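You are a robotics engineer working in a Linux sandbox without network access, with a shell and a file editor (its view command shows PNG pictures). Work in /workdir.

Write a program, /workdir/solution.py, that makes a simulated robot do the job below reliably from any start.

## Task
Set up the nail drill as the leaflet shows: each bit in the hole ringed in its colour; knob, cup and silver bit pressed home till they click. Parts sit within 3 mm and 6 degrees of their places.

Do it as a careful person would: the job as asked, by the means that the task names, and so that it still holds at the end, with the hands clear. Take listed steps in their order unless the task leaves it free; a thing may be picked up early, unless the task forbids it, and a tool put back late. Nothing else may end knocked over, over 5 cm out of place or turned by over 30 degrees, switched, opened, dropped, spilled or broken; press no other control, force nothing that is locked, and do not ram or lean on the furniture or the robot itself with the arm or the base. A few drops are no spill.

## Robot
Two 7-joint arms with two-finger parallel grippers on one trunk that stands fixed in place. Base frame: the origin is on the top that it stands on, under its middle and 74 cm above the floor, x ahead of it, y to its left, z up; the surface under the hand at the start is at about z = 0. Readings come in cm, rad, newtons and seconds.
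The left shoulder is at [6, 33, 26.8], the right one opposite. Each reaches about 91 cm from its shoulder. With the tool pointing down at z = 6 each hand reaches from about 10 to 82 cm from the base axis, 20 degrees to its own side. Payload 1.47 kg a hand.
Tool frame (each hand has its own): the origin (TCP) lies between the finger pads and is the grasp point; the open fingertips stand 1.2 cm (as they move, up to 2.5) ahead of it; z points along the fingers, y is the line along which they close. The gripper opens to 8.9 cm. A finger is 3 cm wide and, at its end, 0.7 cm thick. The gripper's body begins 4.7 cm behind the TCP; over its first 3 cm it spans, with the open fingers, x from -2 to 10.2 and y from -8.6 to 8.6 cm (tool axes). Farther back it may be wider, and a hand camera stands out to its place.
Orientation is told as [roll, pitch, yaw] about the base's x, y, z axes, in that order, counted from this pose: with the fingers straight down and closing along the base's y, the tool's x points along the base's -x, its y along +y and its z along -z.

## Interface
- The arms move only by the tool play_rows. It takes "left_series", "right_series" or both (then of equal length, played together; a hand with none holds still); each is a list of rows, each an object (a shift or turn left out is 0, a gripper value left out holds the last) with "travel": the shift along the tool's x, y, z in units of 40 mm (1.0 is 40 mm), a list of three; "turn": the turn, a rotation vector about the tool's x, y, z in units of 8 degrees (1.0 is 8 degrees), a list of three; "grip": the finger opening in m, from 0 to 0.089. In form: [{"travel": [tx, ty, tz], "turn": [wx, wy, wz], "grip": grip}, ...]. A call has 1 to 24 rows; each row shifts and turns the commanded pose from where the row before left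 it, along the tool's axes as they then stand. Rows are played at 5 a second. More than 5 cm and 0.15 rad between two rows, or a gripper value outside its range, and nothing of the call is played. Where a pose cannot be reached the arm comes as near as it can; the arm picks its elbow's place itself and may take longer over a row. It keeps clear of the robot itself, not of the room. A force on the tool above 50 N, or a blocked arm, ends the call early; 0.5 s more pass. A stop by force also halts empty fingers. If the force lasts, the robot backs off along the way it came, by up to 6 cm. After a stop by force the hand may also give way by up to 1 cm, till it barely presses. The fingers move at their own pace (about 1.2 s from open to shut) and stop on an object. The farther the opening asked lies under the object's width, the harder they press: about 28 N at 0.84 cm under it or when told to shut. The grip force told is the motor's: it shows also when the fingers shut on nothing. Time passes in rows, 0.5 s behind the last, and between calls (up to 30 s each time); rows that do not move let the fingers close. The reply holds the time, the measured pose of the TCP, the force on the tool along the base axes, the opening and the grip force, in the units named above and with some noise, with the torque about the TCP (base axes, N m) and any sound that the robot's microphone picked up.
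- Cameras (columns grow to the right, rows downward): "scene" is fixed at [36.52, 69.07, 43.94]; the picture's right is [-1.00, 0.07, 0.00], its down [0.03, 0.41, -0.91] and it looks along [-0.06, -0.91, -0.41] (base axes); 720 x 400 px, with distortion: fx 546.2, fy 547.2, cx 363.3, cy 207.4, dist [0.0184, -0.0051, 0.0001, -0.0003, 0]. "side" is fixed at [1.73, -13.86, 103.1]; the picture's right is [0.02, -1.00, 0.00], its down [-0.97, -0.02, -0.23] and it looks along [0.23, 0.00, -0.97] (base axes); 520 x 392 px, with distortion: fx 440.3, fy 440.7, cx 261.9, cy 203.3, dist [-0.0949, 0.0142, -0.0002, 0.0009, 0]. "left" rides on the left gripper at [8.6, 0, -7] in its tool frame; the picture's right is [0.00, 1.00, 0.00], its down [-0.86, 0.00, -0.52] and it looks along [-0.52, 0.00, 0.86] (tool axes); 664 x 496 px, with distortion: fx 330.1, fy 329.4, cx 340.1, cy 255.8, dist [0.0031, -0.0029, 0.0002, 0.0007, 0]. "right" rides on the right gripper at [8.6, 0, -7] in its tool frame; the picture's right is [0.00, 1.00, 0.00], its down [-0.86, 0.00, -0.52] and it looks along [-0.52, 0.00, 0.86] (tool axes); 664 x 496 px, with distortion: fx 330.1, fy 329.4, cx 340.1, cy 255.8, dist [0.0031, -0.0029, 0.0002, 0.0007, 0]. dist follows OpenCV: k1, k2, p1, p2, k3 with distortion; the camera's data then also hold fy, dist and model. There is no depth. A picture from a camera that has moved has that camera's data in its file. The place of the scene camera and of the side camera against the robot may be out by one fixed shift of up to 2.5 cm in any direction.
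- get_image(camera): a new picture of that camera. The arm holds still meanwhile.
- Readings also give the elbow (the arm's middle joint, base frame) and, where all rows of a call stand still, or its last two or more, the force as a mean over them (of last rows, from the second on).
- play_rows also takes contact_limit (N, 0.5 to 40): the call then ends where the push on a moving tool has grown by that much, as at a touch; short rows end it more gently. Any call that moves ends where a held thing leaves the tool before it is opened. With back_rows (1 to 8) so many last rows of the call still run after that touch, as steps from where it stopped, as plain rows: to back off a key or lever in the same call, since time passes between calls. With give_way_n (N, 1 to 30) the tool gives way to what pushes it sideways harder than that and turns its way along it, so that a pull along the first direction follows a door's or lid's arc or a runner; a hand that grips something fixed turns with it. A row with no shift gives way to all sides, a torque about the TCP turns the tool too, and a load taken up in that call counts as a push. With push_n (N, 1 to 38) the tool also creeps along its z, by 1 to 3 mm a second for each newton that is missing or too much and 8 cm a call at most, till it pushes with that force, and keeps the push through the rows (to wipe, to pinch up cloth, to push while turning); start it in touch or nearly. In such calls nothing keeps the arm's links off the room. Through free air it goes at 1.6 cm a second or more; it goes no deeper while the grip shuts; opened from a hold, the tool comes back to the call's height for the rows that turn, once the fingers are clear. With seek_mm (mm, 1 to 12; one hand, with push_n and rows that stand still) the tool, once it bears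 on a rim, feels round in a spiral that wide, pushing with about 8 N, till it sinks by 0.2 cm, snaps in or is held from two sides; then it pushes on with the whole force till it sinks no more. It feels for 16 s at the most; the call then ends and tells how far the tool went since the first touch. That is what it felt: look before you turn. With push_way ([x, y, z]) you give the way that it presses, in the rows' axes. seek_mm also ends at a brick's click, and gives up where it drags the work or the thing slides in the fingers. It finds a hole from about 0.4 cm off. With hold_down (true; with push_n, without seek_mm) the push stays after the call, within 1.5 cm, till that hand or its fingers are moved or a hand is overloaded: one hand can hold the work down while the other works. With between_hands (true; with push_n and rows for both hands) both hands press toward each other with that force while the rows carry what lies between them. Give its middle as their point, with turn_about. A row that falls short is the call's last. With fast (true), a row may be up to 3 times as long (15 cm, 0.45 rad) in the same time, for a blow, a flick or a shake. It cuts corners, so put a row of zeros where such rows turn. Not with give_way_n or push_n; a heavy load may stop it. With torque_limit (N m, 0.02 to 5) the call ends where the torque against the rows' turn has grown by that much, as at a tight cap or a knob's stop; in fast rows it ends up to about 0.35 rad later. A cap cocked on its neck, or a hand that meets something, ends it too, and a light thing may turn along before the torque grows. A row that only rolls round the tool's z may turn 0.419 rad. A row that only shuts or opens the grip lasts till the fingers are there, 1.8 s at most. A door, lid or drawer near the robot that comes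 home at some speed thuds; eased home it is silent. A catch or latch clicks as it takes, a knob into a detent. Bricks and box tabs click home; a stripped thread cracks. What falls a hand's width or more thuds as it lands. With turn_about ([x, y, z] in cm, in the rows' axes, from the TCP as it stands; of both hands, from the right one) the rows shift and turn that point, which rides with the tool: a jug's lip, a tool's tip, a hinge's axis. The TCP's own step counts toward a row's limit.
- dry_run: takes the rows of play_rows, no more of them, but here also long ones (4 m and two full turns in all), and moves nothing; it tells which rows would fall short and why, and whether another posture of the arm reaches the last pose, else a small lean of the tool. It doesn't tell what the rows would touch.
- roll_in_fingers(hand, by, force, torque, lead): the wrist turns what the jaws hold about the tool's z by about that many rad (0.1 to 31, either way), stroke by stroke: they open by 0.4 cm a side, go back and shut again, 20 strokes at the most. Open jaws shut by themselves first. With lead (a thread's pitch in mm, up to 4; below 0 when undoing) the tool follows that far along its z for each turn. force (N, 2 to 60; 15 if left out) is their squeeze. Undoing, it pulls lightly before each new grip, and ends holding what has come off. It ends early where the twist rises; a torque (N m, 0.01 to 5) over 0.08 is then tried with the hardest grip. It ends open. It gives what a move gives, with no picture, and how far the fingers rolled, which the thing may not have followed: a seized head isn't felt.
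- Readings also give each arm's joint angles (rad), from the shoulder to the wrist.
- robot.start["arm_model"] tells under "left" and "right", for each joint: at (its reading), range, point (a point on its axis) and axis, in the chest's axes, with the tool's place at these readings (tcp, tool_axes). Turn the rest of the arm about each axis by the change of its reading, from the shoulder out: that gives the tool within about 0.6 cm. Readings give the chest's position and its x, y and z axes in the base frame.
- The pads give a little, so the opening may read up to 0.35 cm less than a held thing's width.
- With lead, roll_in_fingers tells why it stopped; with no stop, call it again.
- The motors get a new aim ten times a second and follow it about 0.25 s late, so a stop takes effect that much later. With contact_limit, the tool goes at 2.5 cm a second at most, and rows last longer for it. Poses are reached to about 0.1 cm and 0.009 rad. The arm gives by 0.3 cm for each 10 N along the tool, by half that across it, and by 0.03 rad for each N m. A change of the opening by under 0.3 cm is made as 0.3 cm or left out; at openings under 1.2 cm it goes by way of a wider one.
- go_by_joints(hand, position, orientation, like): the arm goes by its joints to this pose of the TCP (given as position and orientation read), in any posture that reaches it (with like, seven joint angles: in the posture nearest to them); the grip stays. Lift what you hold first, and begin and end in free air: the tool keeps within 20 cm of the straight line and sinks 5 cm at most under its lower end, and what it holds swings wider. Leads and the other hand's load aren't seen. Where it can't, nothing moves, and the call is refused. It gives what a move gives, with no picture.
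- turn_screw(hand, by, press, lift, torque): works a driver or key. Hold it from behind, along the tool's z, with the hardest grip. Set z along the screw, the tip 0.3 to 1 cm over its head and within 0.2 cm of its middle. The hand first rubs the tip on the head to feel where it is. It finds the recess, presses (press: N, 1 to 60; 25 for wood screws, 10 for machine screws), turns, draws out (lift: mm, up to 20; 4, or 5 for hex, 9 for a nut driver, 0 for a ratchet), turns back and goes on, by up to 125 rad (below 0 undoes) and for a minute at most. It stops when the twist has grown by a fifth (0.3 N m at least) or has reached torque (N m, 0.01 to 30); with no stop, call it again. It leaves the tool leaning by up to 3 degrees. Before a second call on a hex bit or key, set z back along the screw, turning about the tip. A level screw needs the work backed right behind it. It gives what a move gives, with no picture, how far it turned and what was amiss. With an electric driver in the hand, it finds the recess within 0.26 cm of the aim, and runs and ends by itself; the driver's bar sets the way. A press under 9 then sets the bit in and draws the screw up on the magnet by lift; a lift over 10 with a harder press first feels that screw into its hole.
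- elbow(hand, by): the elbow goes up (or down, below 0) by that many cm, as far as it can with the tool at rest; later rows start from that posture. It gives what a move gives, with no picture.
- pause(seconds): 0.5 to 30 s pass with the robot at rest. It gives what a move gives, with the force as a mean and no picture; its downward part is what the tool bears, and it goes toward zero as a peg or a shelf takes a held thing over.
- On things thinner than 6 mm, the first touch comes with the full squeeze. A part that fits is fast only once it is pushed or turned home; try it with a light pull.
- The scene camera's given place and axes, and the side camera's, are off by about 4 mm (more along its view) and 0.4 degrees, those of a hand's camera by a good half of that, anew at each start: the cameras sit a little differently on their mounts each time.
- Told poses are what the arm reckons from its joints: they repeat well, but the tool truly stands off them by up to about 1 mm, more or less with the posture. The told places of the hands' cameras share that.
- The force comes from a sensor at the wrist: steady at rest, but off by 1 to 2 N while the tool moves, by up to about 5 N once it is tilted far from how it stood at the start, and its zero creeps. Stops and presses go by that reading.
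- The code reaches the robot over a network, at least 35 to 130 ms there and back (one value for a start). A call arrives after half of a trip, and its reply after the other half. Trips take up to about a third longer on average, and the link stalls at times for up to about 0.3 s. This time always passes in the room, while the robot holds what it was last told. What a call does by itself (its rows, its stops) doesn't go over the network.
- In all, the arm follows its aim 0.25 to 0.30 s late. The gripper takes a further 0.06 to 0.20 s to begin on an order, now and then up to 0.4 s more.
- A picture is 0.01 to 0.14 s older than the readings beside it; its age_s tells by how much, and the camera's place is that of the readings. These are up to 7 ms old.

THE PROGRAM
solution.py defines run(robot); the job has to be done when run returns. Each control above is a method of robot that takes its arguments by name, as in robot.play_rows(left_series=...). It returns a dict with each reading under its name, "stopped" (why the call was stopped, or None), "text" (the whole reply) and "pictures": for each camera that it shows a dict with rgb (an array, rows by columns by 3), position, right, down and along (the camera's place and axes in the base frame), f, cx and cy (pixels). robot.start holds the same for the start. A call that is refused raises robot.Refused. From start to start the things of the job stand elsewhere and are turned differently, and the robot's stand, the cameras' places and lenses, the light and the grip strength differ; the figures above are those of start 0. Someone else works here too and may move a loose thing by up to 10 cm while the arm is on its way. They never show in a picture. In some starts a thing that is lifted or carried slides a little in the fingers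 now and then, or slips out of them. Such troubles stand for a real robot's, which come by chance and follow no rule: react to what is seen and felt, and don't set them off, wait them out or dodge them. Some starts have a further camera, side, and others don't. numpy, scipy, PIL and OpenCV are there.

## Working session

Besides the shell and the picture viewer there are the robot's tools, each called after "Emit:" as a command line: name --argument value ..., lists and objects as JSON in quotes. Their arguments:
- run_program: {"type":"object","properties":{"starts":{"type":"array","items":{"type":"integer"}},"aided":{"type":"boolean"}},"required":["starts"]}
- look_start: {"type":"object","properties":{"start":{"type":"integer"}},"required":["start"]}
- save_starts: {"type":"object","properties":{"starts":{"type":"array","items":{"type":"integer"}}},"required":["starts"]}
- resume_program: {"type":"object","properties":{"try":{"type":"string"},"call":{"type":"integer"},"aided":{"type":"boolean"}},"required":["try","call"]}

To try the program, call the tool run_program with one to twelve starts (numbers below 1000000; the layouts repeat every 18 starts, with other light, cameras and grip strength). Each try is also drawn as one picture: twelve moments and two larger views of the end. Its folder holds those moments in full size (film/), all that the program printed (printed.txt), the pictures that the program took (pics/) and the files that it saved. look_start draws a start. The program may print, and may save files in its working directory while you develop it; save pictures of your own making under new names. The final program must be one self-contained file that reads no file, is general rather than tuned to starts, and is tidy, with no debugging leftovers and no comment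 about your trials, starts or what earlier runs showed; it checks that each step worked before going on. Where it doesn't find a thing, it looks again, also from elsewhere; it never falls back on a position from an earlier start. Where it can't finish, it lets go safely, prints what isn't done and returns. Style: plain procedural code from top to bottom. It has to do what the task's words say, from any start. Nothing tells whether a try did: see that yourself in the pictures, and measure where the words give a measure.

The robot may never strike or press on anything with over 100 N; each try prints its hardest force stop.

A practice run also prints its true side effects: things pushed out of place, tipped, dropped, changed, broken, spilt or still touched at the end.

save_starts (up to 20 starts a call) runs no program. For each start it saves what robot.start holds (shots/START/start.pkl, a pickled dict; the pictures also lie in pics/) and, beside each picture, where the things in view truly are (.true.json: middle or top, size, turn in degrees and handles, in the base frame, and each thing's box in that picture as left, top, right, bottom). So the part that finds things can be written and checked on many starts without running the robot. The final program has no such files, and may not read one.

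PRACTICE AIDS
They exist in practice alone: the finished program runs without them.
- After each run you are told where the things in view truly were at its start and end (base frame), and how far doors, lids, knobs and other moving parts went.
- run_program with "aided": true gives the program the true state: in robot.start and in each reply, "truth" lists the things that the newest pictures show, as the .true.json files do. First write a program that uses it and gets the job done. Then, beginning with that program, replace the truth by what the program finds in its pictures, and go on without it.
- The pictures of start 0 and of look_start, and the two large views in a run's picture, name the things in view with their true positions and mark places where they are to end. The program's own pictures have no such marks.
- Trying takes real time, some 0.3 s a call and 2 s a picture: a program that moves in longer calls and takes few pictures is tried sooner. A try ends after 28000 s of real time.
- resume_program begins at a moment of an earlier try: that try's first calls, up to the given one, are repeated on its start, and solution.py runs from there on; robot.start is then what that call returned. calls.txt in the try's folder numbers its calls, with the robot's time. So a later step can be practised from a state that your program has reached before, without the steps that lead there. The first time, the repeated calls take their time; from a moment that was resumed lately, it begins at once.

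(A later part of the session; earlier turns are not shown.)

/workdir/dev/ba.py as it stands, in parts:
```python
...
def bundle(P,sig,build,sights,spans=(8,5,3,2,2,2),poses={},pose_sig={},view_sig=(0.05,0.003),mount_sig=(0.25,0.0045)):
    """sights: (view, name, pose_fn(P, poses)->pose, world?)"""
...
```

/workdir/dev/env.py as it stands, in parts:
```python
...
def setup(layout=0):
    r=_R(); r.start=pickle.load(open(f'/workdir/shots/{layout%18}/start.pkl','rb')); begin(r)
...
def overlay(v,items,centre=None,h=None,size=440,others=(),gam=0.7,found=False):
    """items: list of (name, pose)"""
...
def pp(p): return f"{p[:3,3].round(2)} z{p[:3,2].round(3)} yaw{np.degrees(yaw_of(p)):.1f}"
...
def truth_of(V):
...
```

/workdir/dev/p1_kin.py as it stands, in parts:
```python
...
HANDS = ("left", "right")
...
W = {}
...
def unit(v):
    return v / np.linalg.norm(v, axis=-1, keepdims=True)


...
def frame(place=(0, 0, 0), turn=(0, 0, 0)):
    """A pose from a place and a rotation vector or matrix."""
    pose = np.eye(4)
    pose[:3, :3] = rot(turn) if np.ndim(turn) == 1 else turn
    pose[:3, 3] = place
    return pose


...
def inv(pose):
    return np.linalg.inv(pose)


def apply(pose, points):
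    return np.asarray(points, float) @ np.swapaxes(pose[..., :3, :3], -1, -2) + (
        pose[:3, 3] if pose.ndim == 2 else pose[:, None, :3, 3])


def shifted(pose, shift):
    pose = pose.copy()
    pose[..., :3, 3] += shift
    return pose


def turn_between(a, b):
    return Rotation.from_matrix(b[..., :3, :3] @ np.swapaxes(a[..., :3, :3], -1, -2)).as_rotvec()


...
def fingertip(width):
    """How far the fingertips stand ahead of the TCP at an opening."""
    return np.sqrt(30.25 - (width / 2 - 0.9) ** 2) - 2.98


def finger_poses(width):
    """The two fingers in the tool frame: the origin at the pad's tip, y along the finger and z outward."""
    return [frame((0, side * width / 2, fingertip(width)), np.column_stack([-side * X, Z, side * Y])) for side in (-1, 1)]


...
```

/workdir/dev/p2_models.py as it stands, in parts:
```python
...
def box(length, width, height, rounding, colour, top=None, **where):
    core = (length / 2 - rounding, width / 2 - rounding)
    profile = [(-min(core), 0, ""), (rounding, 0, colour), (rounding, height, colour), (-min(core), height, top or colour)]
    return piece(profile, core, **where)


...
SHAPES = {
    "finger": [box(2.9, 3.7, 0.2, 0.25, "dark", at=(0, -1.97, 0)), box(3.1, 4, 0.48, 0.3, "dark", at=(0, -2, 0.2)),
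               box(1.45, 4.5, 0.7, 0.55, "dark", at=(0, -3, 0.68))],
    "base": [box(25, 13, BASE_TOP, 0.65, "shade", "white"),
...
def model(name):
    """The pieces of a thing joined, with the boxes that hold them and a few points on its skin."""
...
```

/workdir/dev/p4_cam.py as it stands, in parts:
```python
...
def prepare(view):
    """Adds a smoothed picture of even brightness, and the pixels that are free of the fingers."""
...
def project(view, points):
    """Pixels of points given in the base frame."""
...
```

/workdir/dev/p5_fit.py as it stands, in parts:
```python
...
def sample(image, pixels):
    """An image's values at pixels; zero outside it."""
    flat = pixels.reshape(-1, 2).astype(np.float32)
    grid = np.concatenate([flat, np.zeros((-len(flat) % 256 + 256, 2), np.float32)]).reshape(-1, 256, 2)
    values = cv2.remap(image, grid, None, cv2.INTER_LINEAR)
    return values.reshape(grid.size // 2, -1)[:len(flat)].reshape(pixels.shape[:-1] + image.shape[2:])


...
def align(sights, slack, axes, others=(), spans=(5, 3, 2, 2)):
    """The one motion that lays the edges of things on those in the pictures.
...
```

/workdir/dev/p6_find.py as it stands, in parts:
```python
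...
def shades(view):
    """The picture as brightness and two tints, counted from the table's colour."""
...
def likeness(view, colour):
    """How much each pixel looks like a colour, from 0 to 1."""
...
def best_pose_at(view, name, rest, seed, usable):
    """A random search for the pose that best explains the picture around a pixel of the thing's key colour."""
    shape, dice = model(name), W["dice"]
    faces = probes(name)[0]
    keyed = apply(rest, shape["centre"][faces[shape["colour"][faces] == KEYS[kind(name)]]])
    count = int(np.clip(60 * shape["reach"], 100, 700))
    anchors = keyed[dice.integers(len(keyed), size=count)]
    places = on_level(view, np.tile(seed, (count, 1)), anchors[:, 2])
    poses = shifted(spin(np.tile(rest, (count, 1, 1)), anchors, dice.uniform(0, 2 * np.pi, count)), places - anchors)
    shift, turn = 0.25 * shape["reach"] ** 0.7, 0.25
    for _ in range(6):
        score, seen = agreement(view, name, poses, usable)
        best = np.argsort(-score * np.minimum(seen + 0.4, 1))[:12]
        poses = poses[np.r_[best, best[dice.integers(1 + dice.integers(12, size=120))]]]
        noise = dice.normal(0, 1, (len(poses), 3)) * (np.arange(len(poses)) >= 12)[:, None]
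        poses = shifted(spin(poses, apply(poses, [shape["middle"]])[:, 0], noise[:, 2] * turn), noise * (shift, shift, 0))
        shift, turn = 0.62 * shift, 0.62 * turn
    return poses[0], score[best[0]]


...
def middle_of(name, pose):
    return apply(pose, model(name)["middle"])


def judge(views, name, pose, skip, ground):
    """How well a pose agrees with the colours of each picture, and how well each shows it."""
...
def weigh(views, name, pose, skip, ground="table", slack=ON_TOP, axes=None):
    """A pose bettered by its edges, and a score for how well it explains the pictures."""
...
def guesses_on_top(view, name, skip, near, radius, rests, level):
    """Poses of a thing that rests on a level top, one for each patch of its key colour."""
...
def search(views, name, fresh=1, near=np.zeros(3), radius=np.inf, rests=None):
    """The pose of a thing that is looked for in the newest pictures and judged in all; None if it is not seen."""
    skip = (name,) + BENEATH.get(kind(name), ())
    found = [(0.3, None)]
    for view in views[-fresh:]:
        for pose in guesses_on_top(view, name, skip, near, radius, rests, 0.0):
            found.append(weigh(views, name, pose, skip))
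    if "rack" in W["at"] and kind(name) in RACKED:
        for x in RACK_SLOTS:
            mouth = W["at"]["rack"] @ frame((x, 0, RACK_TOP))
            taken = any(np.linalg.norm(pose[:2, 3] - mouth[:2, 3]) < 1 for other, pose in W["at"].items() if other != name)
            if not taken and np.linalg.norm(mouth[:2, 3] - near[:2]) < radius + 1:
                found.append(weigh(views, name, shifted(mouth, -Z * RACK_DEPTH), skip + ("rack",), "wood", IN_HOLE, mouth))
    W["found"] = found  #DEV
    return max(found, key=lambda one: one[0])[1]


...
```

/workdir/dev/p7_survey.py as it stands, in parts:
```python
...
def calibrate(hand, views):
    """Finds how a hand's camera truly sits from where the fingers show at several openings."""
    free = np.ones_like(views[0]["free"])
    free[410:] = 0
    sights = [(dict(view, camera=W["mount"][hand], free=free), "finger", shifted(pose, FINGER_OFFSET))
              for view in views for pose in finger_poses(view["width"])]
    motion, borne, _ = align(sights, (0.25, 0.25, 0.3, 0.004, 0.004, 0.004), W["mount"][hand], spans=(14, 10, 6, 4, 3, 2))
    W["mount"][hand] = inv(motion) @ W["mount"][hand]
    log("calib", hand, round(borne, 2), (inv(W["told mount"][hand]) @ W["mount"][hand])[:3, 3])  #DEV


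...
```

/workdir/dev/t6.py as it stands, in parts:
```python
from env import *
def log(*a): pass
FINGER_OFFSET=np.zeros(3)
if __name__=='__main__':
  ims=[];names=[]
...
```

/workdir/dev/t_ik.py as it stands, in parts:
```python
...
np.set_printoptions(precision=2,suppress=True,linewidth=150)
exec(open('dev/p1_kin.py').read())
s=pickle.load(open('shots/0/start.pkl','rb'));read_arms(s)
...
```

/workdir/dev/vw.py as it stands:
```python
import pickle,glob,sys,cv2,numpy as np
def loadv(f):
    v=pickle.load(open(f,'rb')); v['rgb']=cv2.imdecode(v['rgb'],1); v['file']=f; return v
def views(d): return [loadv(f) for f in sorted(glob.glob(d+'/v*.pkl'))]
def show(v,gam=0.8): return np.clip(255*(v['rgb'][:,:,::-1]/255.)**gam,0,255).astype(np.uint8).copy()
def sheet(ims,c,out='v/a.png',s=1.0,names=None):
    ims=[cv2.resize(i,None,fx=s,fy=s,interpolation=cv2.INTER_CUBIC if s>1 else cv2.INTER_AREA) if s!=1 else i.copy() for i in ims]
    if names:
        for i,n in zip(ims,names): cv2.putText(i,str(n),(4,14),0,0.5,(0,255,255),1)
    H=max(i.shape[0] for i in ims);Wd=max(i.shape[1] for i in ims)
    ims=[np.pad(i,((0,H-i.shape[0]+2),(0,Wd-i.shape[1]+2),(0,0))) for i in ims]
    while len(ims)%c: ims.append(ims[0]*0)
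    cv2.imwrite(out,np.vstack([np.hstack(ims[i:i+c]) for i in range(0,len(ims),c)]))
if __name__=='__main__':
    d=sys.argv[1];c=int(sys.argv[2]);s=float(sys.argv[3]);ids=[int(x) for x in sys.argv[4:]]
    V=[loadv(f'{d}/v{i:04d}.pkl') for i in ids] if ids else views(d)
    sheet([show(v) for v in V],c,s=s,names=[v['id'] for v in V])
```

View /workdir/v/a.png

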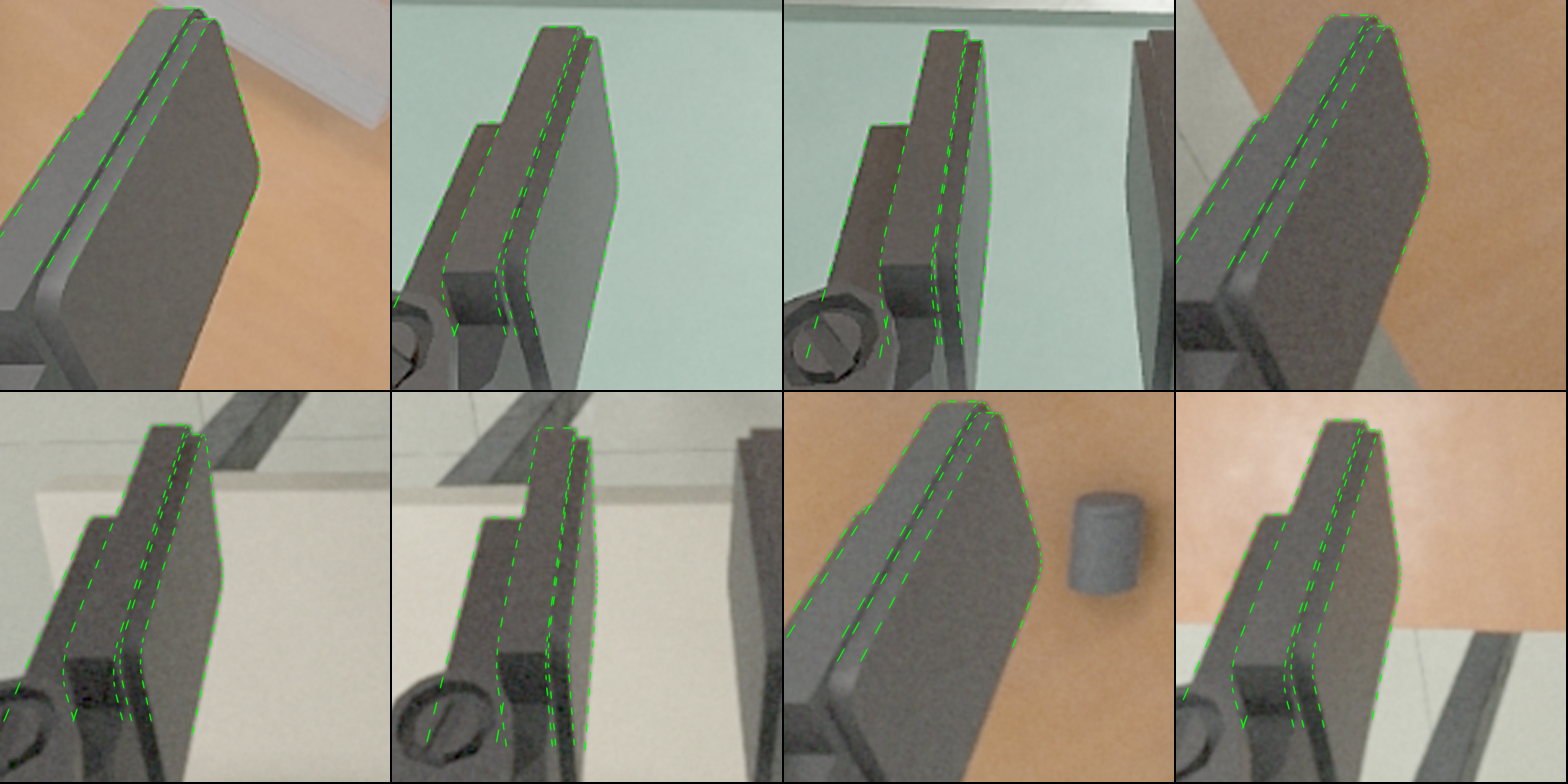

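```bash
cd /workdir && cat > dev/t4.py <<'E'
import ba
from ba import *
P=dict(tz=0.1,fy=0.0,x=0.2,ws=0.0,sc=1.0)
def build(p):
    g=type('g',(),p);s=p['sc']
    return {"finger":[box(2.89*s,3.55*s,0.2*s,0.27,"dark",at=(0,(-1.775-0.105)*s,0)),box(3.11*s,3.75*s,0.48*s,0.33,"dark",at=(0,-1.875*s,0.2*s)),box(1.53*s,4.5,0.68*s,0.55,"dark",at=(0,-2.25-0.78*s,0.68*s))]}
def fpose(side):
    def f(p,o,v):
        w=v['width'];return v['tool']@frame((p['x'],side*(w/2*(1+p['ws'])+p['fy']),fingertip(w)+p['tz']),np.column_stack([-side*X,Z,side*Y]))
    return f
S=[];FV=[];poses={}
SHAPES.update(build(P))
for d in sorted(glob.glob('runs/00[78]*')):
    setup(int(d.split('start')[1]));run=d[-2:]
    V=[prepare(v) for v in views(d)]
    for v in V: v['cam']=run+v['hand'];v['run']=run+'_'
    for h in HANDS:
        vs=[v for v in V if v['hand']==h]; vs=[vs[0]]+vs[-2:]
        for v in vs:
            v=dict(v);v['free']=np.ones_like(v['free']);v['free'][410:]=0
            for s in (-1,1): S.append((v,'finger',fpose(s),False))
    V=[v for v in V if v['width']>8]
    b=search(V[:3],'base',3);poses[run+'_']=b
    for v in V:
        if judge([v],'base',b,(),'table')[1][0]>0.25:
            S.append((v,'base',(lambda k:lambda p,o,v:o[k])(run+'_'),True))
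    for v in V:
        for k in list(v):
            if k in COLOURS or k in('shades','table','off table'): del v[k]
print(len(S))
p,o,m,vs=bundle(P,dict(fy=.03,tz=.3,x=.3,ws=.01,sc=.03),build,S,spans=(12,8,6,4,3,2,2),poses=poses,pose_sig={k:(1,1,0.05,1e-5,1e-5,0.1) for k in poses},mount_sig=(0.2,0.004))
M=np.array(list(m.values()));print(M.mean(0),M.std(0));print([round(float(x[2,3]),2) for x in o.values()])
E
export OMP_NUM_THREADS=2; time python dev/t4.py
```

```text
227
rms 0.27315921186427805 tz=-0.165(0.025) fy=0.004(0.001) x=0.074(0.025) ws=-0.005(0.002) sc=1.012(0.002)
[ 0.019  0.068 -0.022 -0.     0.001  0.   ] [0.138 0.129 0.227 0.003 0.002 0.002]
[-0.01, -0.03, 0.07, 0.04, -0.11, -0.13, 0.07, -0.15, -0.04, -0.08, 0.15, -0.04, -0.15, -0.04]
real	1m24.761s
user	1m37.110s
sys	0m3.849s
```

```bash
cd /workdir && python - <<'E'
s=open('dev/p7_survey.py').read()
s=s.replace('shifted(pose, FINGER_OFFSET))','pose)')
open('dev/p7_survey.py','w').write(s)
s=open('dev/p2_models.py').read()
s=s.replace('''[box(2.9, 3.7, 0.2, 0.25, "dark", at=(0, -1.97, 0)), box(3.1, 4, 0.48, 0.3, "dark", at=(0, -2, 0.2)),
               box(1.45, 4.5, 0.7, 0.55, "dark", at=(0, -3, 0.68))]''','''[box(2.92, 3.6, 0.2, 0.27, "dark", at=(0, -1.9, 0)), box(3.15, 3.8, 0.49, 0.33, "dark", at=(0, -1.9, 0.2)),
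               box(1.55, 4.5, 0.69, 0.55, "dark", at=(0, -3.04, 0.69))]''')
open('dev/p2_models.py','w').write(s)
s=open('dev/t6.py').read()
s=s.replace('from env import *',"exec(open('/workdir/dev/env.py').read())").replace('FINGER_OFFSET=np.zeros(3)\n','')
open('dev/t6.py','w').write(s)
E
export OMP_NUM_THREADS=1 OPENBLAS_NUM_THREADS=1; (python dev/t6.py 0 7 > /tmp/a.txt 2>&1 &  python dev/t6.py 7 14 > /tmp/b.txt 2>&1; wait); cat /tmp/a.txt /tmp/b.txt
```

```text
    leaflet 0.53 0.46 1594 [ 45.12 -19.86  -0.05] z[0.002 0.003 1.   ] yaw-90.2
t0 44s 4 20 wall 76.0 bas70 rac57 blo46 han46 hoo81 cup60 FLIP kno54 bru41 pur72 pur56 ora50 ora46 gre39 yel32 pin44 whi48 sil34 red62 blu49
    leaflet 0.61 0.73 878 [58.74 24.98 -0.11] z[-0.    -0.002  1.   ] yaw-5.8
12 44s 4 20 wall 46.0 bas71 rac59 blo54 han53 hoo62 cup65 FLIP kno74 bru37 pur68 pur56 ora54 ora53 gre39 yel44 pin45 whi48 silver bit MISSING red51 blu44
    leaflet 0.52 0.61 1177 [ 55.71 -32.52  -0.44] z[-0.034 -0.     0.999] yaw-83.7
19 53s 4 16 wall 76.0 bas71 rac57 blo34 ERR0.8 han37 hoo73 cup65 FLIP kno60 bru45 pur74 pur67 ora64 ora64 gre38 yel31 pin53 whi51 sil31 ERR41.7 FLIP red55 blu55
    leaflet 0.57 0.59 1127 [56.64 25.3  -0.03] z[-0.002 -0.004  1.   ] yaw-89.2
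20 46s 4 14 wall 76.0 bas70 rac50 blo45 han51 hoo76 cup62 FLIP kno75 bru31 pur67 pur64 ora51 ora36 gre45 yel44 pin35 ERR3.9 FLIP whi33 ERR26.1 FLIP sil37 ERR24.5 FLIP red52 blu51
Traceback (most recent call last):
  File "/workdir/dev/t6.py", line 21, in <module>
    W['at']['leaflet']=find_leaflet(first);L['leaflet']=(0,first)
                       ~~~~~~~~~~~~^^^^^^^
  File "/workdir/dev/p7_survey.py", line 28, in find_leaflet
    dice, base = W["dice"], W["at"]["base"]
                            ~~~~~~~^^^^^^^^
KeyError: 'base'
    leaflet 0.58 0.67 1207 [55.82 -8.94 -0.13] z[-0.011  0.009  1.   ] yaw-86.5
24 67s 4 13 wall 76.0 bas57 rac38 blo36 ERR0.8 han36 hoo59 cup45 FLIP kno47 brush MISSING pur73 pur69 ora32 ora32 gre30 yellow bit MISSING pin33 whi34 sil36 ERR79.8 FLIP red32 blue bit MISSING
    leaflet 0.58 0.8 1101 [ 53.91 -17.49  -0.14] z[-0.008 -0.017  1.   ] yaw-90.3
25 42s 4 20 wall 76.0 bas70 rac62 blo44 han53 hoo57 cup59 FLIP kno71 bru35 pur51 pur49 ora44 ora37 gre42 yel34 pin37 whi48 sil40 red59 blu48
    leaflet 0.5 0.6 1181 [ 54.66 -15.81  -0.25] z[-0.019  0.011  1.   ] yaw-90.2
26 71s 4 12 wall 76.0 bas49 rac37 blo35 han32 hoo45 cup36 FLIP kno34 brush MISSING pur69 pur42 ora43 orange sleeve 2 MISSING green bit MISSING yellow bit MISSING pink bit MISSING white bit MISSING silver bit MISSING red bit MISSING blu37
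Traceback (most recent call last):
  File "/workdir/dev/t6.py", line 21, in <module>
    W['at']['leaflet']=find_leaflet(first);L['leaflet']=(0,first)
                       ~~~~~~~~~~~~^^^^^^^
  File "/workdir/dev/p7_survey.py", line 28, in find_leaflet
    dice, base = W["dice"], W["at"]["base"]
                            ~~~~~~~^^^^^^^^
KeyError: 'base'
```

```bash
cd /workdir && cat > dev/t10.py <<'E'
exec(open('/workdir/dev/env.py').read())
ims=[];names=[]
for d in sorted(glob.glob('runs/00[78]*')):
    setup(int(d.split('start')[1]))
    V=[prepare(v) for v in views(d)];T=truth_of(V)
    out=[]
    for v in V[:2]:
        s=shades(v);w=likeness(v,'white');m=ndimage.binary_erosion((s[...,0]>0.2)&(np.abs(s[...,1]+0.42)<0.2)&(s[...,2]>0.25),iterations=6)
        out.append(f"{v['hand'][0]} tab{np.exp(W['table colour'][v['hand']]).round()} white{np.median(s[m],0).round(2)} tl{np.percentile(likeness(v,'table'),65):.2f}")
    print(d[-2:],*out)
    if d[-2:] in('21','24','26','27'):
        for v in V[:2]: ims.append(cv2.resize(show(v,1),None,fx=0.6,fy=0.6,interpolation=cv2.INTER_AREA));names.append(d[-2:])
    c=T['cup'];best=sorted([(abs(unit(v['camera'][:3,3]-c[:3,3])@c[:3,2])*(judge([v],'cup',c,(),'table')[1][0]>0.3),i) for i,v in enumerate(V)])[-1]
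    v=V[best[1]];T['ims']=0
    if best[0]>0.3: globals().setdefault('C',[]).append((overlay(v,[('cup',c@frame((99,0,0)))],size=198,h=28,centre=project(v,middle_of('cup',c))),f"{unit(v['camera'][:3,3]-c[:3,3])@c[:3,2]:.2f}"))
sheet(ims,4,names=names);a=cv2.imread('v/a.png');sheet([c[0] for c in C[:8]],8,names=[c[1] for c in C]);b=cv2.imread('v/a.png');cv2.imwrite('v/a.png',np.vstack([a[:,:b.shape[1]],b[:,:a.shape[1]]]))
E
python dev/t10.py
```

```text
t0 r tab[118.  77.  48.] white[ 0.7  -0.44  0.45] tl0.99 l tab[106.  72.  45.] white[ 0.75 -0.44  0.46] tl0.99
12 l tab[141.  91.  55.] white[ 0.7  -0.44  0.46] tl0.99 r tab[146.  94.  56.] white[ 0.68 -0.48  0.41] tl1.00
19 l tab[144.  90.  53.] white[ 0.6  -0.47  0.43] tl1.00 r tab[119.  74.  43.] white[ 0.71 -0.46  0.47] tl0.97
20 r tab[185. 115.  67.] white[ 0.53 -0.45  0.4 ] tl1.00 l tab[122.  74.  42.] white[ 0.77 -0.45  0.47] tl0.98
21 r tab[109.  68.  39.] white[ 0.58 -0.46  0.45] tl0.99 l tab[120.  77.  44.] white[ 0.73 -0.44  0.47] tl0.96
22 r tab[145.  96.  60.] white[ 0.7  -0.44  0.45] tl1.00 l tab[155.  98.  60.] white[ 0.68 -0.44  0.44] tl1.00
23 r tab[140.  91.  53.] white[ 0.61 -0.45  0.46] tl0.99 l tab[137.  86.  49.] white[ 0.67 -0.45  0.46] tl0.99
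24 l tab[126.  78.  43.] white[ 0.62 -0.45  0.47] tl0.99 r tab[134.  81.  46.] white[ 0.66 -0.44  0.47] tl0.99
25 r tab[112.  70.  40.] white[ 0.66 -0.45  0.46] tl0.99 l tab[136.  81.  46.] white[ 0.69 -0.45  0.46] tl0.99
26 l tab[122.  74.  41.] white[ 0.67 -0.44  0.46] tl0.99 r tab[109.  68.  37.] white[ 0.71 -0.45  0.49] tl0.99
27 l tab[152.  92.  52.] white[ 0.67 -0.45  0.45] tl0.99 r tab[140.  88.  52.] white[ 0.71 -0.44  0.45] tl0.99
28 r tab[158. 100.  57.] white[ 0.62 -0.44  0.47] tl0.99 l tab[166. 102.  58.] white[ 0.6  -0.44  0.46] tl1.00
29 r tab[128.  83.  50.] white[ 0.67 -0.45  0.46] tl0.99 l tab[121.  76.  44.] white[ 0.66 -0.45  0.47] tl0.99
31 r tab[111.  72.  42.] white[ 0.68 -0.44  0.47] tl0.99 l tab[114.  73.  43.] white[ 0.66 -0.44  0.47] tl0.99
```

View /workdir/v/a.png

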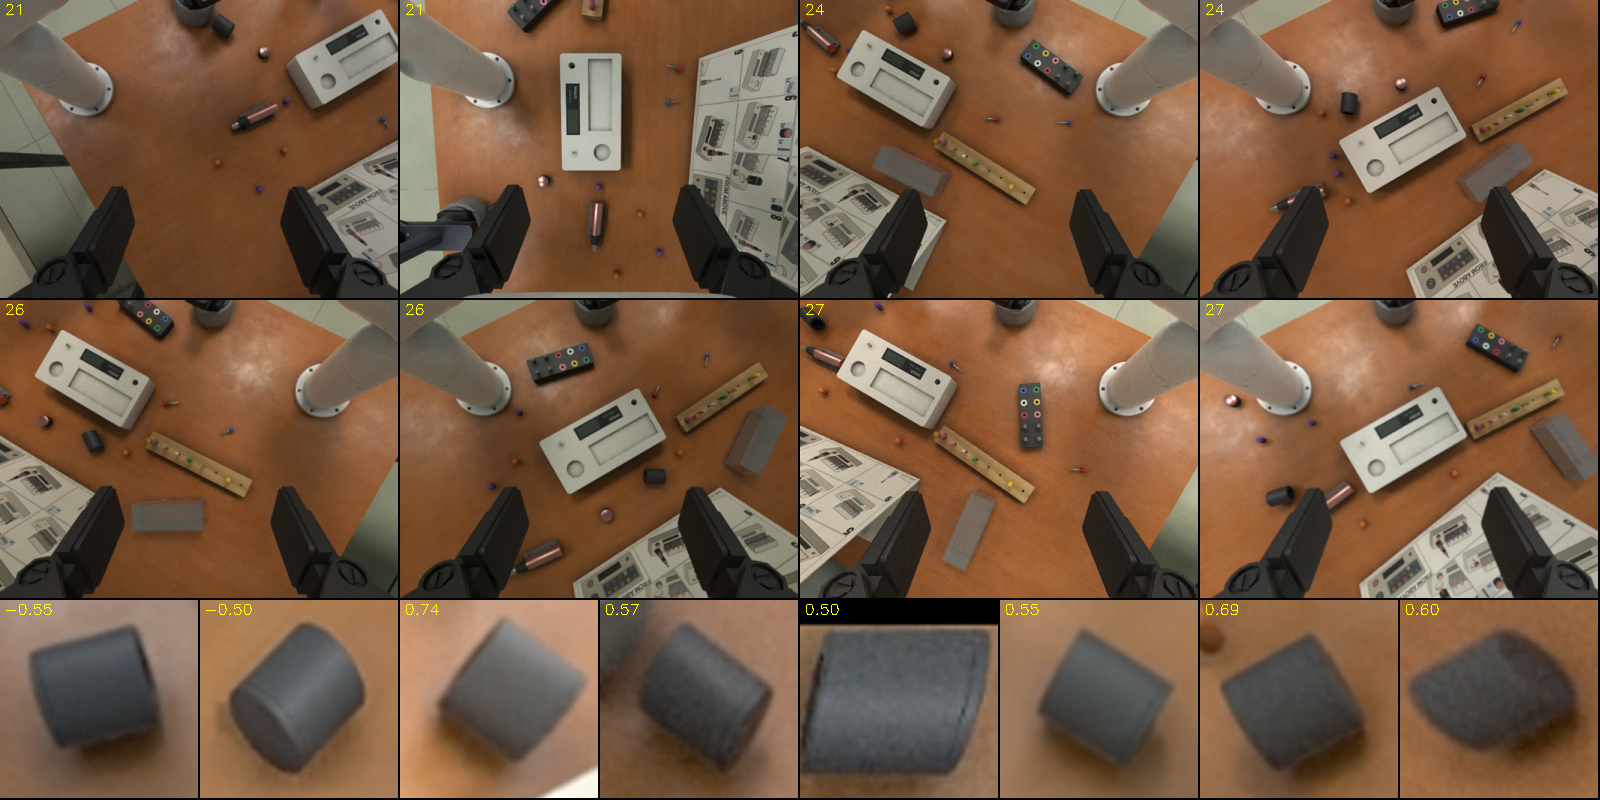

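```bash
cd /workdir && cat > dev/t11.py <<'E'
exec(open('/workdir/dev/env.py').read())
def log(*a): print(*a,end=' | ')
for d in sorted(glob.glob('runs/00[78]*')):
    setup(int(d.split('start')[1]))
    V=[prepare(v) for v in views(d)];print(d[-2:],end=' ')
    for h in HANDS:
        vs=[v for v in V if v['hand']==h]
        W['mount'][h]=W['told mount'][h]=inv(vs[0]['tool'])@vs[0]['camera']
        calibrate(h,[vs[0]]+vs[-2:]);print(turn_between(W['told mount'][h],W['mount'][h]),end=' ')
    print()
E
python dev/t11.py
```

```text
t0 calib left 0.83 [ 0.063 -0.124  0.629] | [ 0.001 -0.001  0.001] calib right 0.82 [ 0.092 -0.354  0.196] | [-0.001  0.    -0.003] 
12 calib left 0.83 [ 0.053 -0.102  0.096] | [-0.002 -0.001 -0.002] calib right 0.8 [-0.083  0.043  0.01 ] | [-0.003  0.    -0.003] 
19 calib left 0.86 [-0.021  0.165  0.367] | [-0.004 -0.    -0.001] calib right 0.81 [-0.041  0.055  0.099] | [-0.     0.002 -0.001] 
20 calib left 0.76 [ 0.044 -0.139  0.162] | [-0.003 -0.003 -0.001] calib right 0.79 [-0.176  0.055  0.381] | [ 0.001 -0.001 -0.004] 
21 calib left 0.83 [ 0.117  0.096 -0.301] | [-0.003  0.001 -0.001] calib right 0.84 [-0.11   0.112 -0.121] | [0.003 0.001 0.001] 
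22 calib left 0.79 [-0.202  0.063 -0.072] | [-0.002 -0.006  0.001] calib right 0.87 [0.232 0.004 0.066] | [-0.002 -0.001 -0.002] 
23 calib left 0.85 [-0.04   0.136  0.342] | [0.    0.    0.002] calib right 0.82 [-0.243  0.046  0.172] | [-0.002  0.003 -0.005] 
24 calib left 0.32 [-0.29   0.123  0.265] | [-0.018  0.012 -0.028] calib right 0.82 [0.046 0.299 0.374] | [ 0.002  0.001 -0.001] 
25 calib left 0.78 [0.115 0.062 0.15 ] | [-0.002 -0.003  0.002] calib right 0.79 [-0.108  0.113  0.177] | [-0.002 -0.005 -0.001] 
26 calib left 0.29 [-0.731  0.016 -0.063] | [-0.055 -0.003 -0.053] calib right 0.82 [0.016 0.15  0.129] | [ 0.001  0.002 -0.001] 
27 calib left 0.86 [-0.137 -0.065  0.43 ] | [-0.001  0.001 -0.001] calib right 0.78 [-0.186  0.097  0.201] | [-0.007 -0.004  0.001] 
28 calib left 0.77 [-0.081 -0.138 -0.212] | [-0.003 -0.002  0.   ] calib right 0.78 [0.014 0.068 0.265] | [-0.004 -0.002 -0.001] 
29 calib left 0.8 [ 0.196 -0.121 -0.413] | [ 0.002 -0.004  0.   ] calib right 0.31 [-0.569 -0.001 -0.058] | [-0.068 -0.002 -0.023] 
31 calib left 0.87 [0.034 0.076 0.117] | [0.    0.002 0.002] calib right 0.82 [0.098 0.003 0.03 ] | [-0.004 -0.001 -0.002] 
```

```bash
cd /workdir && python - <<'E'
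s=open('dev/p7_survey.py').read()
a=s.index('    sights = [(dict(view, camera=W["mount"]');b=s.index('    log("calib"')
s=s[:a]+'''    tries = []
    for x in (-0.3, 0, 0.3):
        for y in (-0.2, 0, 0.2):
            camera = shifted(W["told mount"][hand], (x, y, 0))
            sights = [(dict(view, camera=camera, free=free), "finger", pose)
                      for view in views for pose in finger_poses(view["width"])]
            motion, borne, _ = align(sights, (0.25, 0.25, 0.3, 0.002, 0.002, 0.002), camera, spans=(8, 6, 4, 3, 2))
            tries.append((borne, inv(motion) @ camera))
    borne, mount = max(tries, key=lambda one: one[0])
    if borne > 0.5:
        W["mount"][hand] = mount
'''+s[b:]
open('dev/p7_survey.py','w').write(s)
s=open('dev/p1_kin.py').read()
s=s.replace('''    return [frame((0, side * width / 2, fingertip(width)), np.column_stack([-side * X, Z, side * Y])) for side in (-1, 1)]''','''    return [frame((0.07, side * width / 2, fingertip(width) - 0.12), np.column_stack([-side * X, Z, side * Y]))
            for side in (-1, 1)]''')
open('dev/p1_kin.py','w').write(s)
E
python dev/t11.py | cut -c1-200 | sed -n '8p;10p;13p'
cat > dev/t12.py <<'E'
exec(open('/workdir/dev/env.py').read())
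for d in ['runs/008_start21','runs/008_start27']:
    setup(int(d.split('start')[1]))
    V=[prepare(v) for v in views(d)][:2]
    for v in V:
        for p in guesses_on_top(v,'base',('base',),np.zeros(3),np.inf,1,0.0): print(pp(p),weigh(V,'base',p,('base',))[0])
        print('--')
E
python dev/t12.py
```

```text
24 calib left 0.84 [ 0.422 -0.156 -0.455] | [-0.    -0.001  0.002] calib right 0.82 [0.045 0.3   0.236] | [ 0.002  0.    -0.001] 
26 calib left 0.81 [ 0.347  0.108 -0.095] | [-0.001  0.001 -0.001] calib right 0.82 [ 0.017  0.139 -0.002] | [ 0.001  0.001 -0.001] 
29 calib left 0.8 [ 0.193 -0.098 -0.558] | [ 0.002 -0.002  0.   ] calib right 0.85 [0.326 0.165 0.   ] | [-0.003 -0.001  0.002] 
[59.38  6.49 -0.  ] z[0. 0. 1.] yaw-96.5 0.19065240268397374
[59.38  6.49 -0.  ] z[0. 0. 1.] yaw83.5 0.15026854170998208
[62.27 10.24 -0.  ] z[0. 0. 1.] yaw-28.4 0.1866947242968735
[62.27 10.24 -0.  ] z[0. 0. 1.] yaw151.6 0.17937341277539223
[62.23 10.29  0.  ] z[0. 0. 1.] yaw-28.6 0.18569034099248838
[62.23 10.29  0.  ] z[0. 0. 1.] yaw151.4 0.1800195769980951
[62.71 11.49 -0.  ] z[0. 0. 1.] yaw151.8 0.17330149829921718
[62.71 11.49 -0.  ] z[0. 0. 1.] yaw-28.2 0.1795040655127214
[62.52  9.99  0.  ] z[0. 0. 1.] yaw152.2 0.1809455200731329
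[62.52  9.99  0.  ] z[0. 0. 1.] yaw-27.8 0.1822230448939119
[  5.29 -47.7    0.  ] z[0. 0. 1.] yaw33.6 0.15658336549383542
[  5.29 -47.7    0.  ] z[0. 0. 1.] yaw-146.4 0.13898025025131508
--
[61.25  7.73 -0.  ] z[0. 0. 1.] yaw161.7 0.13388192470240667
[61.25  7.73 -0.  ] z[0. 0. 1.] yaw-18.3 0.13027621393024574
[59.11 27.6   0.  ] z[0. 0. 1.] yaw-91.9 0.18799702673914248
[59.11 27.6   0.  ] z[0. 0. 1.] yaw88.1 0.197604876029414
[60.71  2.14 -0.  ] z[0. 0. 1.] yaw-179.5 0.12907901014688103
[60.71  2.14 -0.  ] z[0. 0. 1.] yaw0.5 0.1137106217674309
[64.85 33.26  0.  ] z[0. 0. 1.] yaw19.1 0.19205774815269697
[64.85 33.26  0.  ] z[0. 0. 1.] yaw-160.9 0.1991937122410979
[61.14  1.48  0.  ] z[0. 0. 1.] yaw-177.0 0.13451061338274445
[61.14  1.48  0.  ] z[0. 0. 1.] yaw3.0 0.11096523033615183
[64.73 33.26  0.  ] z[0. 0. 1.] yaw19.7 0.19284687777310022
[64.73 33.26  0.  ] z[0. 0. 1.] yaw-160.3 0.21214410970551834
--
[55.53 -0.19  0.  ] z[0. 0. 1.] yaw73.4 0.15889723986582974
[55.53 -0.19  0.  ] z[0. 0. 1.] yaw-106.6 0.13080402912210076
[ 66.91 -17.65   0.  ] z[0. 0. 1.] yaw57.7 0.11043470044399653
[ 66.91 -17.65   0.  ] z[0. 0. 1.] yaw-122.3 0.11702503700856165
[55.17 -1.98  0.  ] z[0. 0. 1.] yaw-110.0 0.15814615502326343
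[55.17 -1.98  0.  ] z[0. 0. 1.] yaw70.0 0.15893920798238723
[ 55.39 -13.74  -0.  ] z[0. 0. 1.] yaw103.5 0.23276351506150433
[ 55.39 -13.74  -0.  ] z[0. 0. 1.] yaw-76.5 0.2251138630531784
[ 55.45 -13.64   0.  ] z[0. 0. 1.] yaw103.4 0.2226836375283162
[ 55.45 -13.64   0.  ] z[0. 0. 1.] yaw-76.6 0.23481370273967253
[61.22 -9.69  0.  ] z[0. 0. 1.] yaw169.6 0.19755592668846855
[61.22 -9.69  0.  ] z[0. 0. 1.] yaw-10.4 0.17132880484722757
--
[66.72  4.29  0.  ] z[0. 0. 1.] yaw33.7 0.22649649551674103
[66.72  4.29  0.  ] z[0. 0. 1.] yaw-146.3 0.1654559019782845
[ 55.7  -15.19   0.  ] z[0. 0. 1.] yaw98.3 0.24204881185680557
[ 55.7  -15.19   0.  ] z[0. 0. 1.] yaw-81.7 0.21618151964254664
[ 55.19 -17.52   0.  ] z[0. 0. 1.] yaw98.2 0.22853640094885802
[ 55.19 -17.52   0.  ] z[0. 0. 1.] yaw-81.8 0.2094003335493012
[65.85  3.67  0.  ] z[0. 0. 1.] yaw20.5 0.20185285604277128
[65.85  3.67  0.  ] z[0. 0. 1.] yaw-159.5 0.17496094355494032
[54.72 -8.29  0.  ] z[0. 0. 1.] yaw98.9 0.17910211915945565
[54.72 -8.29  0.  ] z[0. 0. 1.] yaw-81.1 0.18832054836758705
[ 55.7  -15.03   0.  ] z[0. 0. 1.] yaw98.7 0.23404005699038427
[ 55.7  -15.03   0.  ] z[0. 0. 1.] yaw-81.3 0.2190546243626668
--
```

```bash
cd /workdir && python - <<'E'
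s=open('dev/p6_find.py').read()
s=s.replace('''    for _ in range(6):
        row, column = np.unravel_index(strength.argmax(), strength.shape)
        if strength[row, column] < 0.25:
            return
''','''    strength *= strength > 0.25
    strength *= 0.1 + cv2.blur(likeness(view, "table")[::2, ::2], (int(scale * (1 + shape["reach"])) | 1,) * 2)
    for _ in range(6):
        row, column = np.unravel_index(strength.argmax(), strength.shape)
        if not strength[row, column]:
            return
''')
s=s.replace("found = [(0.3, None)]","found = [(0.33, None)]")
open('dev/p6_find.py','w').write(s)
E
export OMP_NUM_THREADS=1 OPENBLAS_NUM_THREADS=1; (python dev/t6.py 0 7 > /tmp/a.txt 2>&1 &  python dev/t6.py 7 14 > /tmp/b.txt 2>&1; wait); cat /tmp/a.txt /tmp/b.txt
```

```text
    leaflet 0.52 0.45 1602 [ 45.08 -20.06   0.06] z[0.004 0.006 1.   ] yaw-90.1
t0 47s 4 18 wall 76.0 bas68 rac59 blo43 han47 hoo78 cup60 FLIP kno52 bru41 pur72 pur57 ora49 ora47 gre40 yel37 pin46 whi49 sil36 red bit MISSING blu48
    leaflet 0.61 0.68 837 [58.76 24.99  0.03] z[0.    0.002 1.   ] yaw-5.6
12 31s 4 20 wall 46.0 bas72 rac59 blo54 han52 hoo62 cup65 FLIP kno76 bru37 pur72 pur62 ora56 ora53 gre42 yel42 pin48 whi49 sil50 red51 blu41
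    leaflet 0.52 0.57 1177 [ 55.86 -32.53  -0.31] z[-0.033 -0.001  0.999] yaw-83.2
19 46s 4 13 wall 76.0 bas70 rac60 blo34 ERR0.8 han38 hoo75 cup65 FLIP kno60 bru40 pur74 pur67 ora60 ora64 green bit MISSING yellow bit MISSING pin36 ERR36.7 FLIP whi45 ERR55.8 FLIP silver bit MISSING red54 blu54
    leaflet 0.57 0.59 1126 [56.64 25.38  0.01] z[-0.001 -0.008  1.   ] yaw-89.1
20 41s 4 12 wall 76.0 bas74 rac50 blo45 han50 hoo76 cup65 FLIP kno77 bru34 pur73 pur67 ora55 ora36 gre44 yel43 pin36 ERR4.0 FLIP whi50 silver bit MISSING red53 blu51
    leaflet 0.55 0.78 1165 [54.85 17.56 -0.06] z[ 0.002 -0.006  1.   ] yaw-92.5
21 40s 4 12 wall 76.0 bas72 rac42 blo34 ERR1.2 FLIP han49 hoo62 cup56 FLIP kno48 brush MISSING pur72 pur62 ora57 ora59 gre41 yellow bit MISSING pin35 white bit MISSING silver bit MISSING red61 blu59
    leaflet 0.56 0.55 1083 [ 55.64 -22.19   0.04] z[ 0.    -0.003  1.   ] yaw-89.6
22 50s 4 14 wall 76.0 bas66 rac62 blo45 han47 hoo69 cup70 FLIP kno69 brush MISSING pur62 pur57 ora56 ora42 green bit MISSING yellow bit MISSING pink bit MISSING whi38 ERR57.5 FLIP silver bit MISSING red55 blu44
    leaflet 0.6 0.57 1311 [ 52.83 -10.46  -0.14] z[-0.013 -0.017  1.   ] yaw-91.5
23 47s 4 14 wall 76.0 bas77 rac46 ERR1.6 blo36 han50 hoo67 cup67 FLIP kno64 brush MISSING pur68 pur65 ora51 ora50 green bit MISSING yellow bit MISSING pink bit MISSING white bit MISSING silver bit MISSING red57 blue bit MISSING
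    leaflet 0.58 0.74 1263 [55.68 -8.69 -0.14] z[-0.015  0.006  1.   ] yaw-87.3
24 43s 4 17 wall 76.0 bas75 rac67 blo33 ERR1.5 han34 ERR1.7 hoo71 cup63 FLIP kno59 bru41 pur73 pur72 ora50 ora42 gre37 yel35 pin52 whi49 sil38 ERR21.6 FLIP red56 blue bit MISSING
    leaflet 0.58 0.75 1101 [ 53.95 -17.51   0.  ] z[-0.004 -0.018  1.   ] yaw-90.3
25 32s 4 20 wall 76.0 bas74 rac62 blo45 han56 hoo59 cup59 FLIP kno75 bru34 pur56 pur55 ora49 ora41 gre43 yel33 pin41 whi46 sil41 red59 blu48
    leaflet 0.6 0.9 1101 [ 55.44 -16.12   0.14] z[ 0.002 -0.027  1.   ] yaw-88.2
26 40s 4 19 wall 76.0 bas70 rac60 blo44 han44 hoo73 cup70 FLIP kno71 bru37 pur70 pur69 ora55 ora51 gre38 yel34 pin47 whi51 sil41 ERR60.1 FLIP red54 blu50
    leaflet 0.59 0.58 1359 [ 51.66 -19.19  -0.05] z[-0.011  0.012  1.   ] yaw-83.5
27 32s 4 21 wall 76.0 bas73 rac63 blo50 han47 hoo73 cup54 FLIP kno44 bru36 pur67 pur64 ora57 ora56 gre43 yel36 pin52 whi41 sil40 ERR62.3 FLIP red54 blu56
    leaflet 0.59 0.73 1462 [52.29 -6.62 -0.43] z[-0.052 -0.021  0.998] yaw-90.2
28 38s 4 21 wall 76.0 bas78 rac60 blo40 han45 hoo76 cup68 FLIP kno56 bru35 pur68 pur39 ora61 ora50 gre42 yel36 pin45 whi45 sil40 red48 blu59
    leaflet 0.62 0.77 1166 [56.02 -5.92 -0.1 ] z[-0.016  0.016  1.   ] yaw-90.5
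29 35s 4 20 wall 76.0 bas74 rac60 blo47 han54 hoo60 cup65 FLIP kno76 bru37 pur68 pur67 ora60 ora56 gre45 yel34 pin47 whi51 silver bit MISSING red56 blu51
    leaflet 0.56 0.62 1392 [ 51.37 -12.75  -0.42] z[-0.015 -0.029  0.999] yaw-90.9
31 30s 4 21 wall 72.0 bas76 rac60 blo49 han55 hoo76 cup57 FLIP kno77 bru42 pur77 pur75 ora56 ora40 gre46 yel38 pin56 whi52 sil36 red40 ERR1.6 FLIP blu53
```

```bash
cd /workdir && sed -i 's/^ON_TOP = .*/ON_TOP = (1, 1, 0.02, 0, 0, 0.3)/' dev/p2_models.py && cat > dev/t13.py <<'E'
exec(open('/workdir/dev/env.py').read())
def log(*a): pass
from collections import defaultdict
R=defaultdict(list);B=defaultdict(list)
for d in sorted(glob.glob('runs/00[78]*')):
    setup(int(d.split('start')[1]))
    V=[prepare(v) for v in views(d)];T=truth_of(V)
    for h in HANDS:
        vs=[v for v in V if v['hand']==h]
        W['mount'][h]=W['told mount'][h]=inv(vs[0]['tool'])@vs[0]['camera']
        calibrate(h,[vs[0]]+vs[-2:])
        for v in vs: v['camera']=v['tool']@W['mount'][h]
    for n,p in T.items():
        if n not in('block','handpiece','brush','yellow bit','green bit','pink bit','knob','red bit','blue bit'):continue
        for v in V[:-3]:
            if judge([v],n,p,(),'table')[1][0]<0.5: continue
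            q,b,t=fit([v],n,p,(.3,.3,.02,0,0,.01),spans=(4,3,2));B[n].append(b)
            m=model(n);eye=apply(inv(q),v['camera'][:3,3]);f=np.sum(unit(eye-m['centre'])*m['normal'],1)>0.5
            for c in set(m['colour'][f]):
                if c in COLOURS:
                    k=f&(m['colour']==c)&(m['area']>0)
                    if c=='steel' and 'bit' in n: k&=m['centre'][:,2]>1.6
                    if not k.any(): continue
                    px=project(v,apply(q,m['centre'][k]))
                    R[n,c].append(np.r_[np.average(sample(likeness(v,c),px),weights=m['area'][k]),np.median(sample(shades(v),px),0)])
for k in sorted(R): a=np.array(R[k]);print(k,len(a),a.mean(0).round(2),a.std(0).round(2)[1:],COLOURS[k[1]])
print({k:round(np.mean(b),2) for k,b in B.items()})
E
python dev/t13.py
```

```text
('block', np.str_('dark')) 49 [ 0.73 -0.21 -0.47  0.52] [0.11 0.01 0.01] (-0.65, -0.4, 0.48, 0.33, 0.17, 0.12)
('block', np.str_('grey')) 49 [ 0.92  0.23 -0.47  0.52] [0.1  0.05 0.04] (-0.1, -0.44, 0.5, 0.3, 0.08, 0.07)
('block', np.str_('hole')) 49 [ 0.44 -0.54 -0.39  0.48] [0.31 0.02 0.02] (-1.0, -0.35, 0.45, 0.5, 0.25, 0.25)
('block', np.str_('ring')) 49 [ 0.91  0.28 -0.41  0.5 ] [0.12 0.01 0.02] (0.25, -0.3, 0.3, 0.25, 0.7, 0.7)
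('blue bit', np.str_('blue')) 65 [ 0.77 -0.1  -0.51  0.83] [0.16 0.17 0.27] (-0.1, -0.78, 1.0, 0.35, 0.2, 0.17)
('blue bit', np.str_('steel')) 65 [ 0.83  0.23 -0.32  0.43] [0.19 0.06 0.11] (0.2, -0.35, 0.4, 0.35, 0.11, 0.12)
('brush', np.str_('brass')) 74 [ 0.92  0.01 -0.23 -0.5 ] [0.15 0.01 0.06] (0.0, -0.22, -0.42, 0.3, 0.08, 0.17)
('brush', np.str_('pink')) 74 [ 0.31 -0.14 -0.04 -0.15] [0.2  0.13 0.25] (0.15, 0.04, 0.57, 0.35, 0.11, 0.1)
('green bit', np.str_('green')) 79 [ 0.95 -0.2  -1.07  0.04] [0.09 0.13 0.02] (-0.3, -1.15, 0.02, 0.35, 0.25, 0.12)
('green bit', np.str_('steel')) 79 [ 0.07 -0.49 -1.12 -0.01] [0.21 0.19 0.06] (0.2, -0.35, 0.4, 0.35, 0.11, 0.12)
('handpiece', np.str_('dark')) 46 [ 0.97 -0.57 -0.43  0.52] [0.12 0.07 0.08] (-0.65, -0.4, 0.48, 0.33, 0.17, 0.12)
('handpiece', np.str_('rose')) 48 [ 0.82  0.09 -0.1   0.42] [0.05 0.03 0.01] (0.2, -0.13, 0.41, 0.35, 0.08, 0.08)
('handpiece', np.str_('steel')) 45 [ 0.86  0.2  -0.43  0.45] [0.12 0.09 0.1 ] (0.2, -0.35, 0.4, 0.35, 0.11, 0.12)
('knob', np.str_('knurl')) 27 [ 0.93 -1.09 -0.1   0.34] [0.11 0.08 0.06] (-1.0, -0.15, 0.3, 0.35, 0.2, 0.2)
('knob', np.str_('rose')) 61 [ 0.89  0.24 -0.15  0.44] [0.21 0.02 0.02] (0.2, -0.13, 0.41, 0.35, 0.08, 0.08)
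('pink bit', np.str_('pink')) 76 [0.91 0.33 0.01 0.57] [0.15 0.05 0.09] (0.15, 0.04, 0.57, 0.35, 0.11, 0.1)
('pink bit', np.str_('steel')) 76 [0.14 0.09 0.07 0.54] [0.2  0.08 0.23] (0.2, -0.35, 0.4, 0.35, 0.11, 0.12)
('red bit', np.str_('red')) 68 [ 0.9  -0.22  0.49  0.37] [0.2  0.19 0.04] (-0.25, 0.55, 0.37, 0.35, 0.17, 0.13)
('red bit', np.str_('steel')) 68 [ 0.74  0.21 -0.25  0.41] [0.23 0.17 0.05] (0.2, -0.35, 0.4, 0.35, 0.11, 0.12)
('yellow bit', np.str_('steel')) 66 [ 0.03 -0.06 -0.25 -0.69] [0.27 0.05 0.12] (0.2, -0.35, 0.4, 0.35, 0.11, 0.12)
('yellow bit', np.str_('yellow')) 66 [ 0.93  0.29 -0.31 -0.63] [0.08 0.01 0.08] (0.2, -0.3, -0.6, 0.3, 0.08, 0.22)
{'block': np.float64(0.92), 'green bit': np.float64(0.88), 'yellow bit': np.float64(0.84), 'pink bit': np.float64(0.79), 'blue bit': np.float64(0.91), 'red bit': np.float64(0.92), 'brush': np.float64(0.88), 'handpiece': np.float64(0.9), 'knob': np.float64(0.92)}
```

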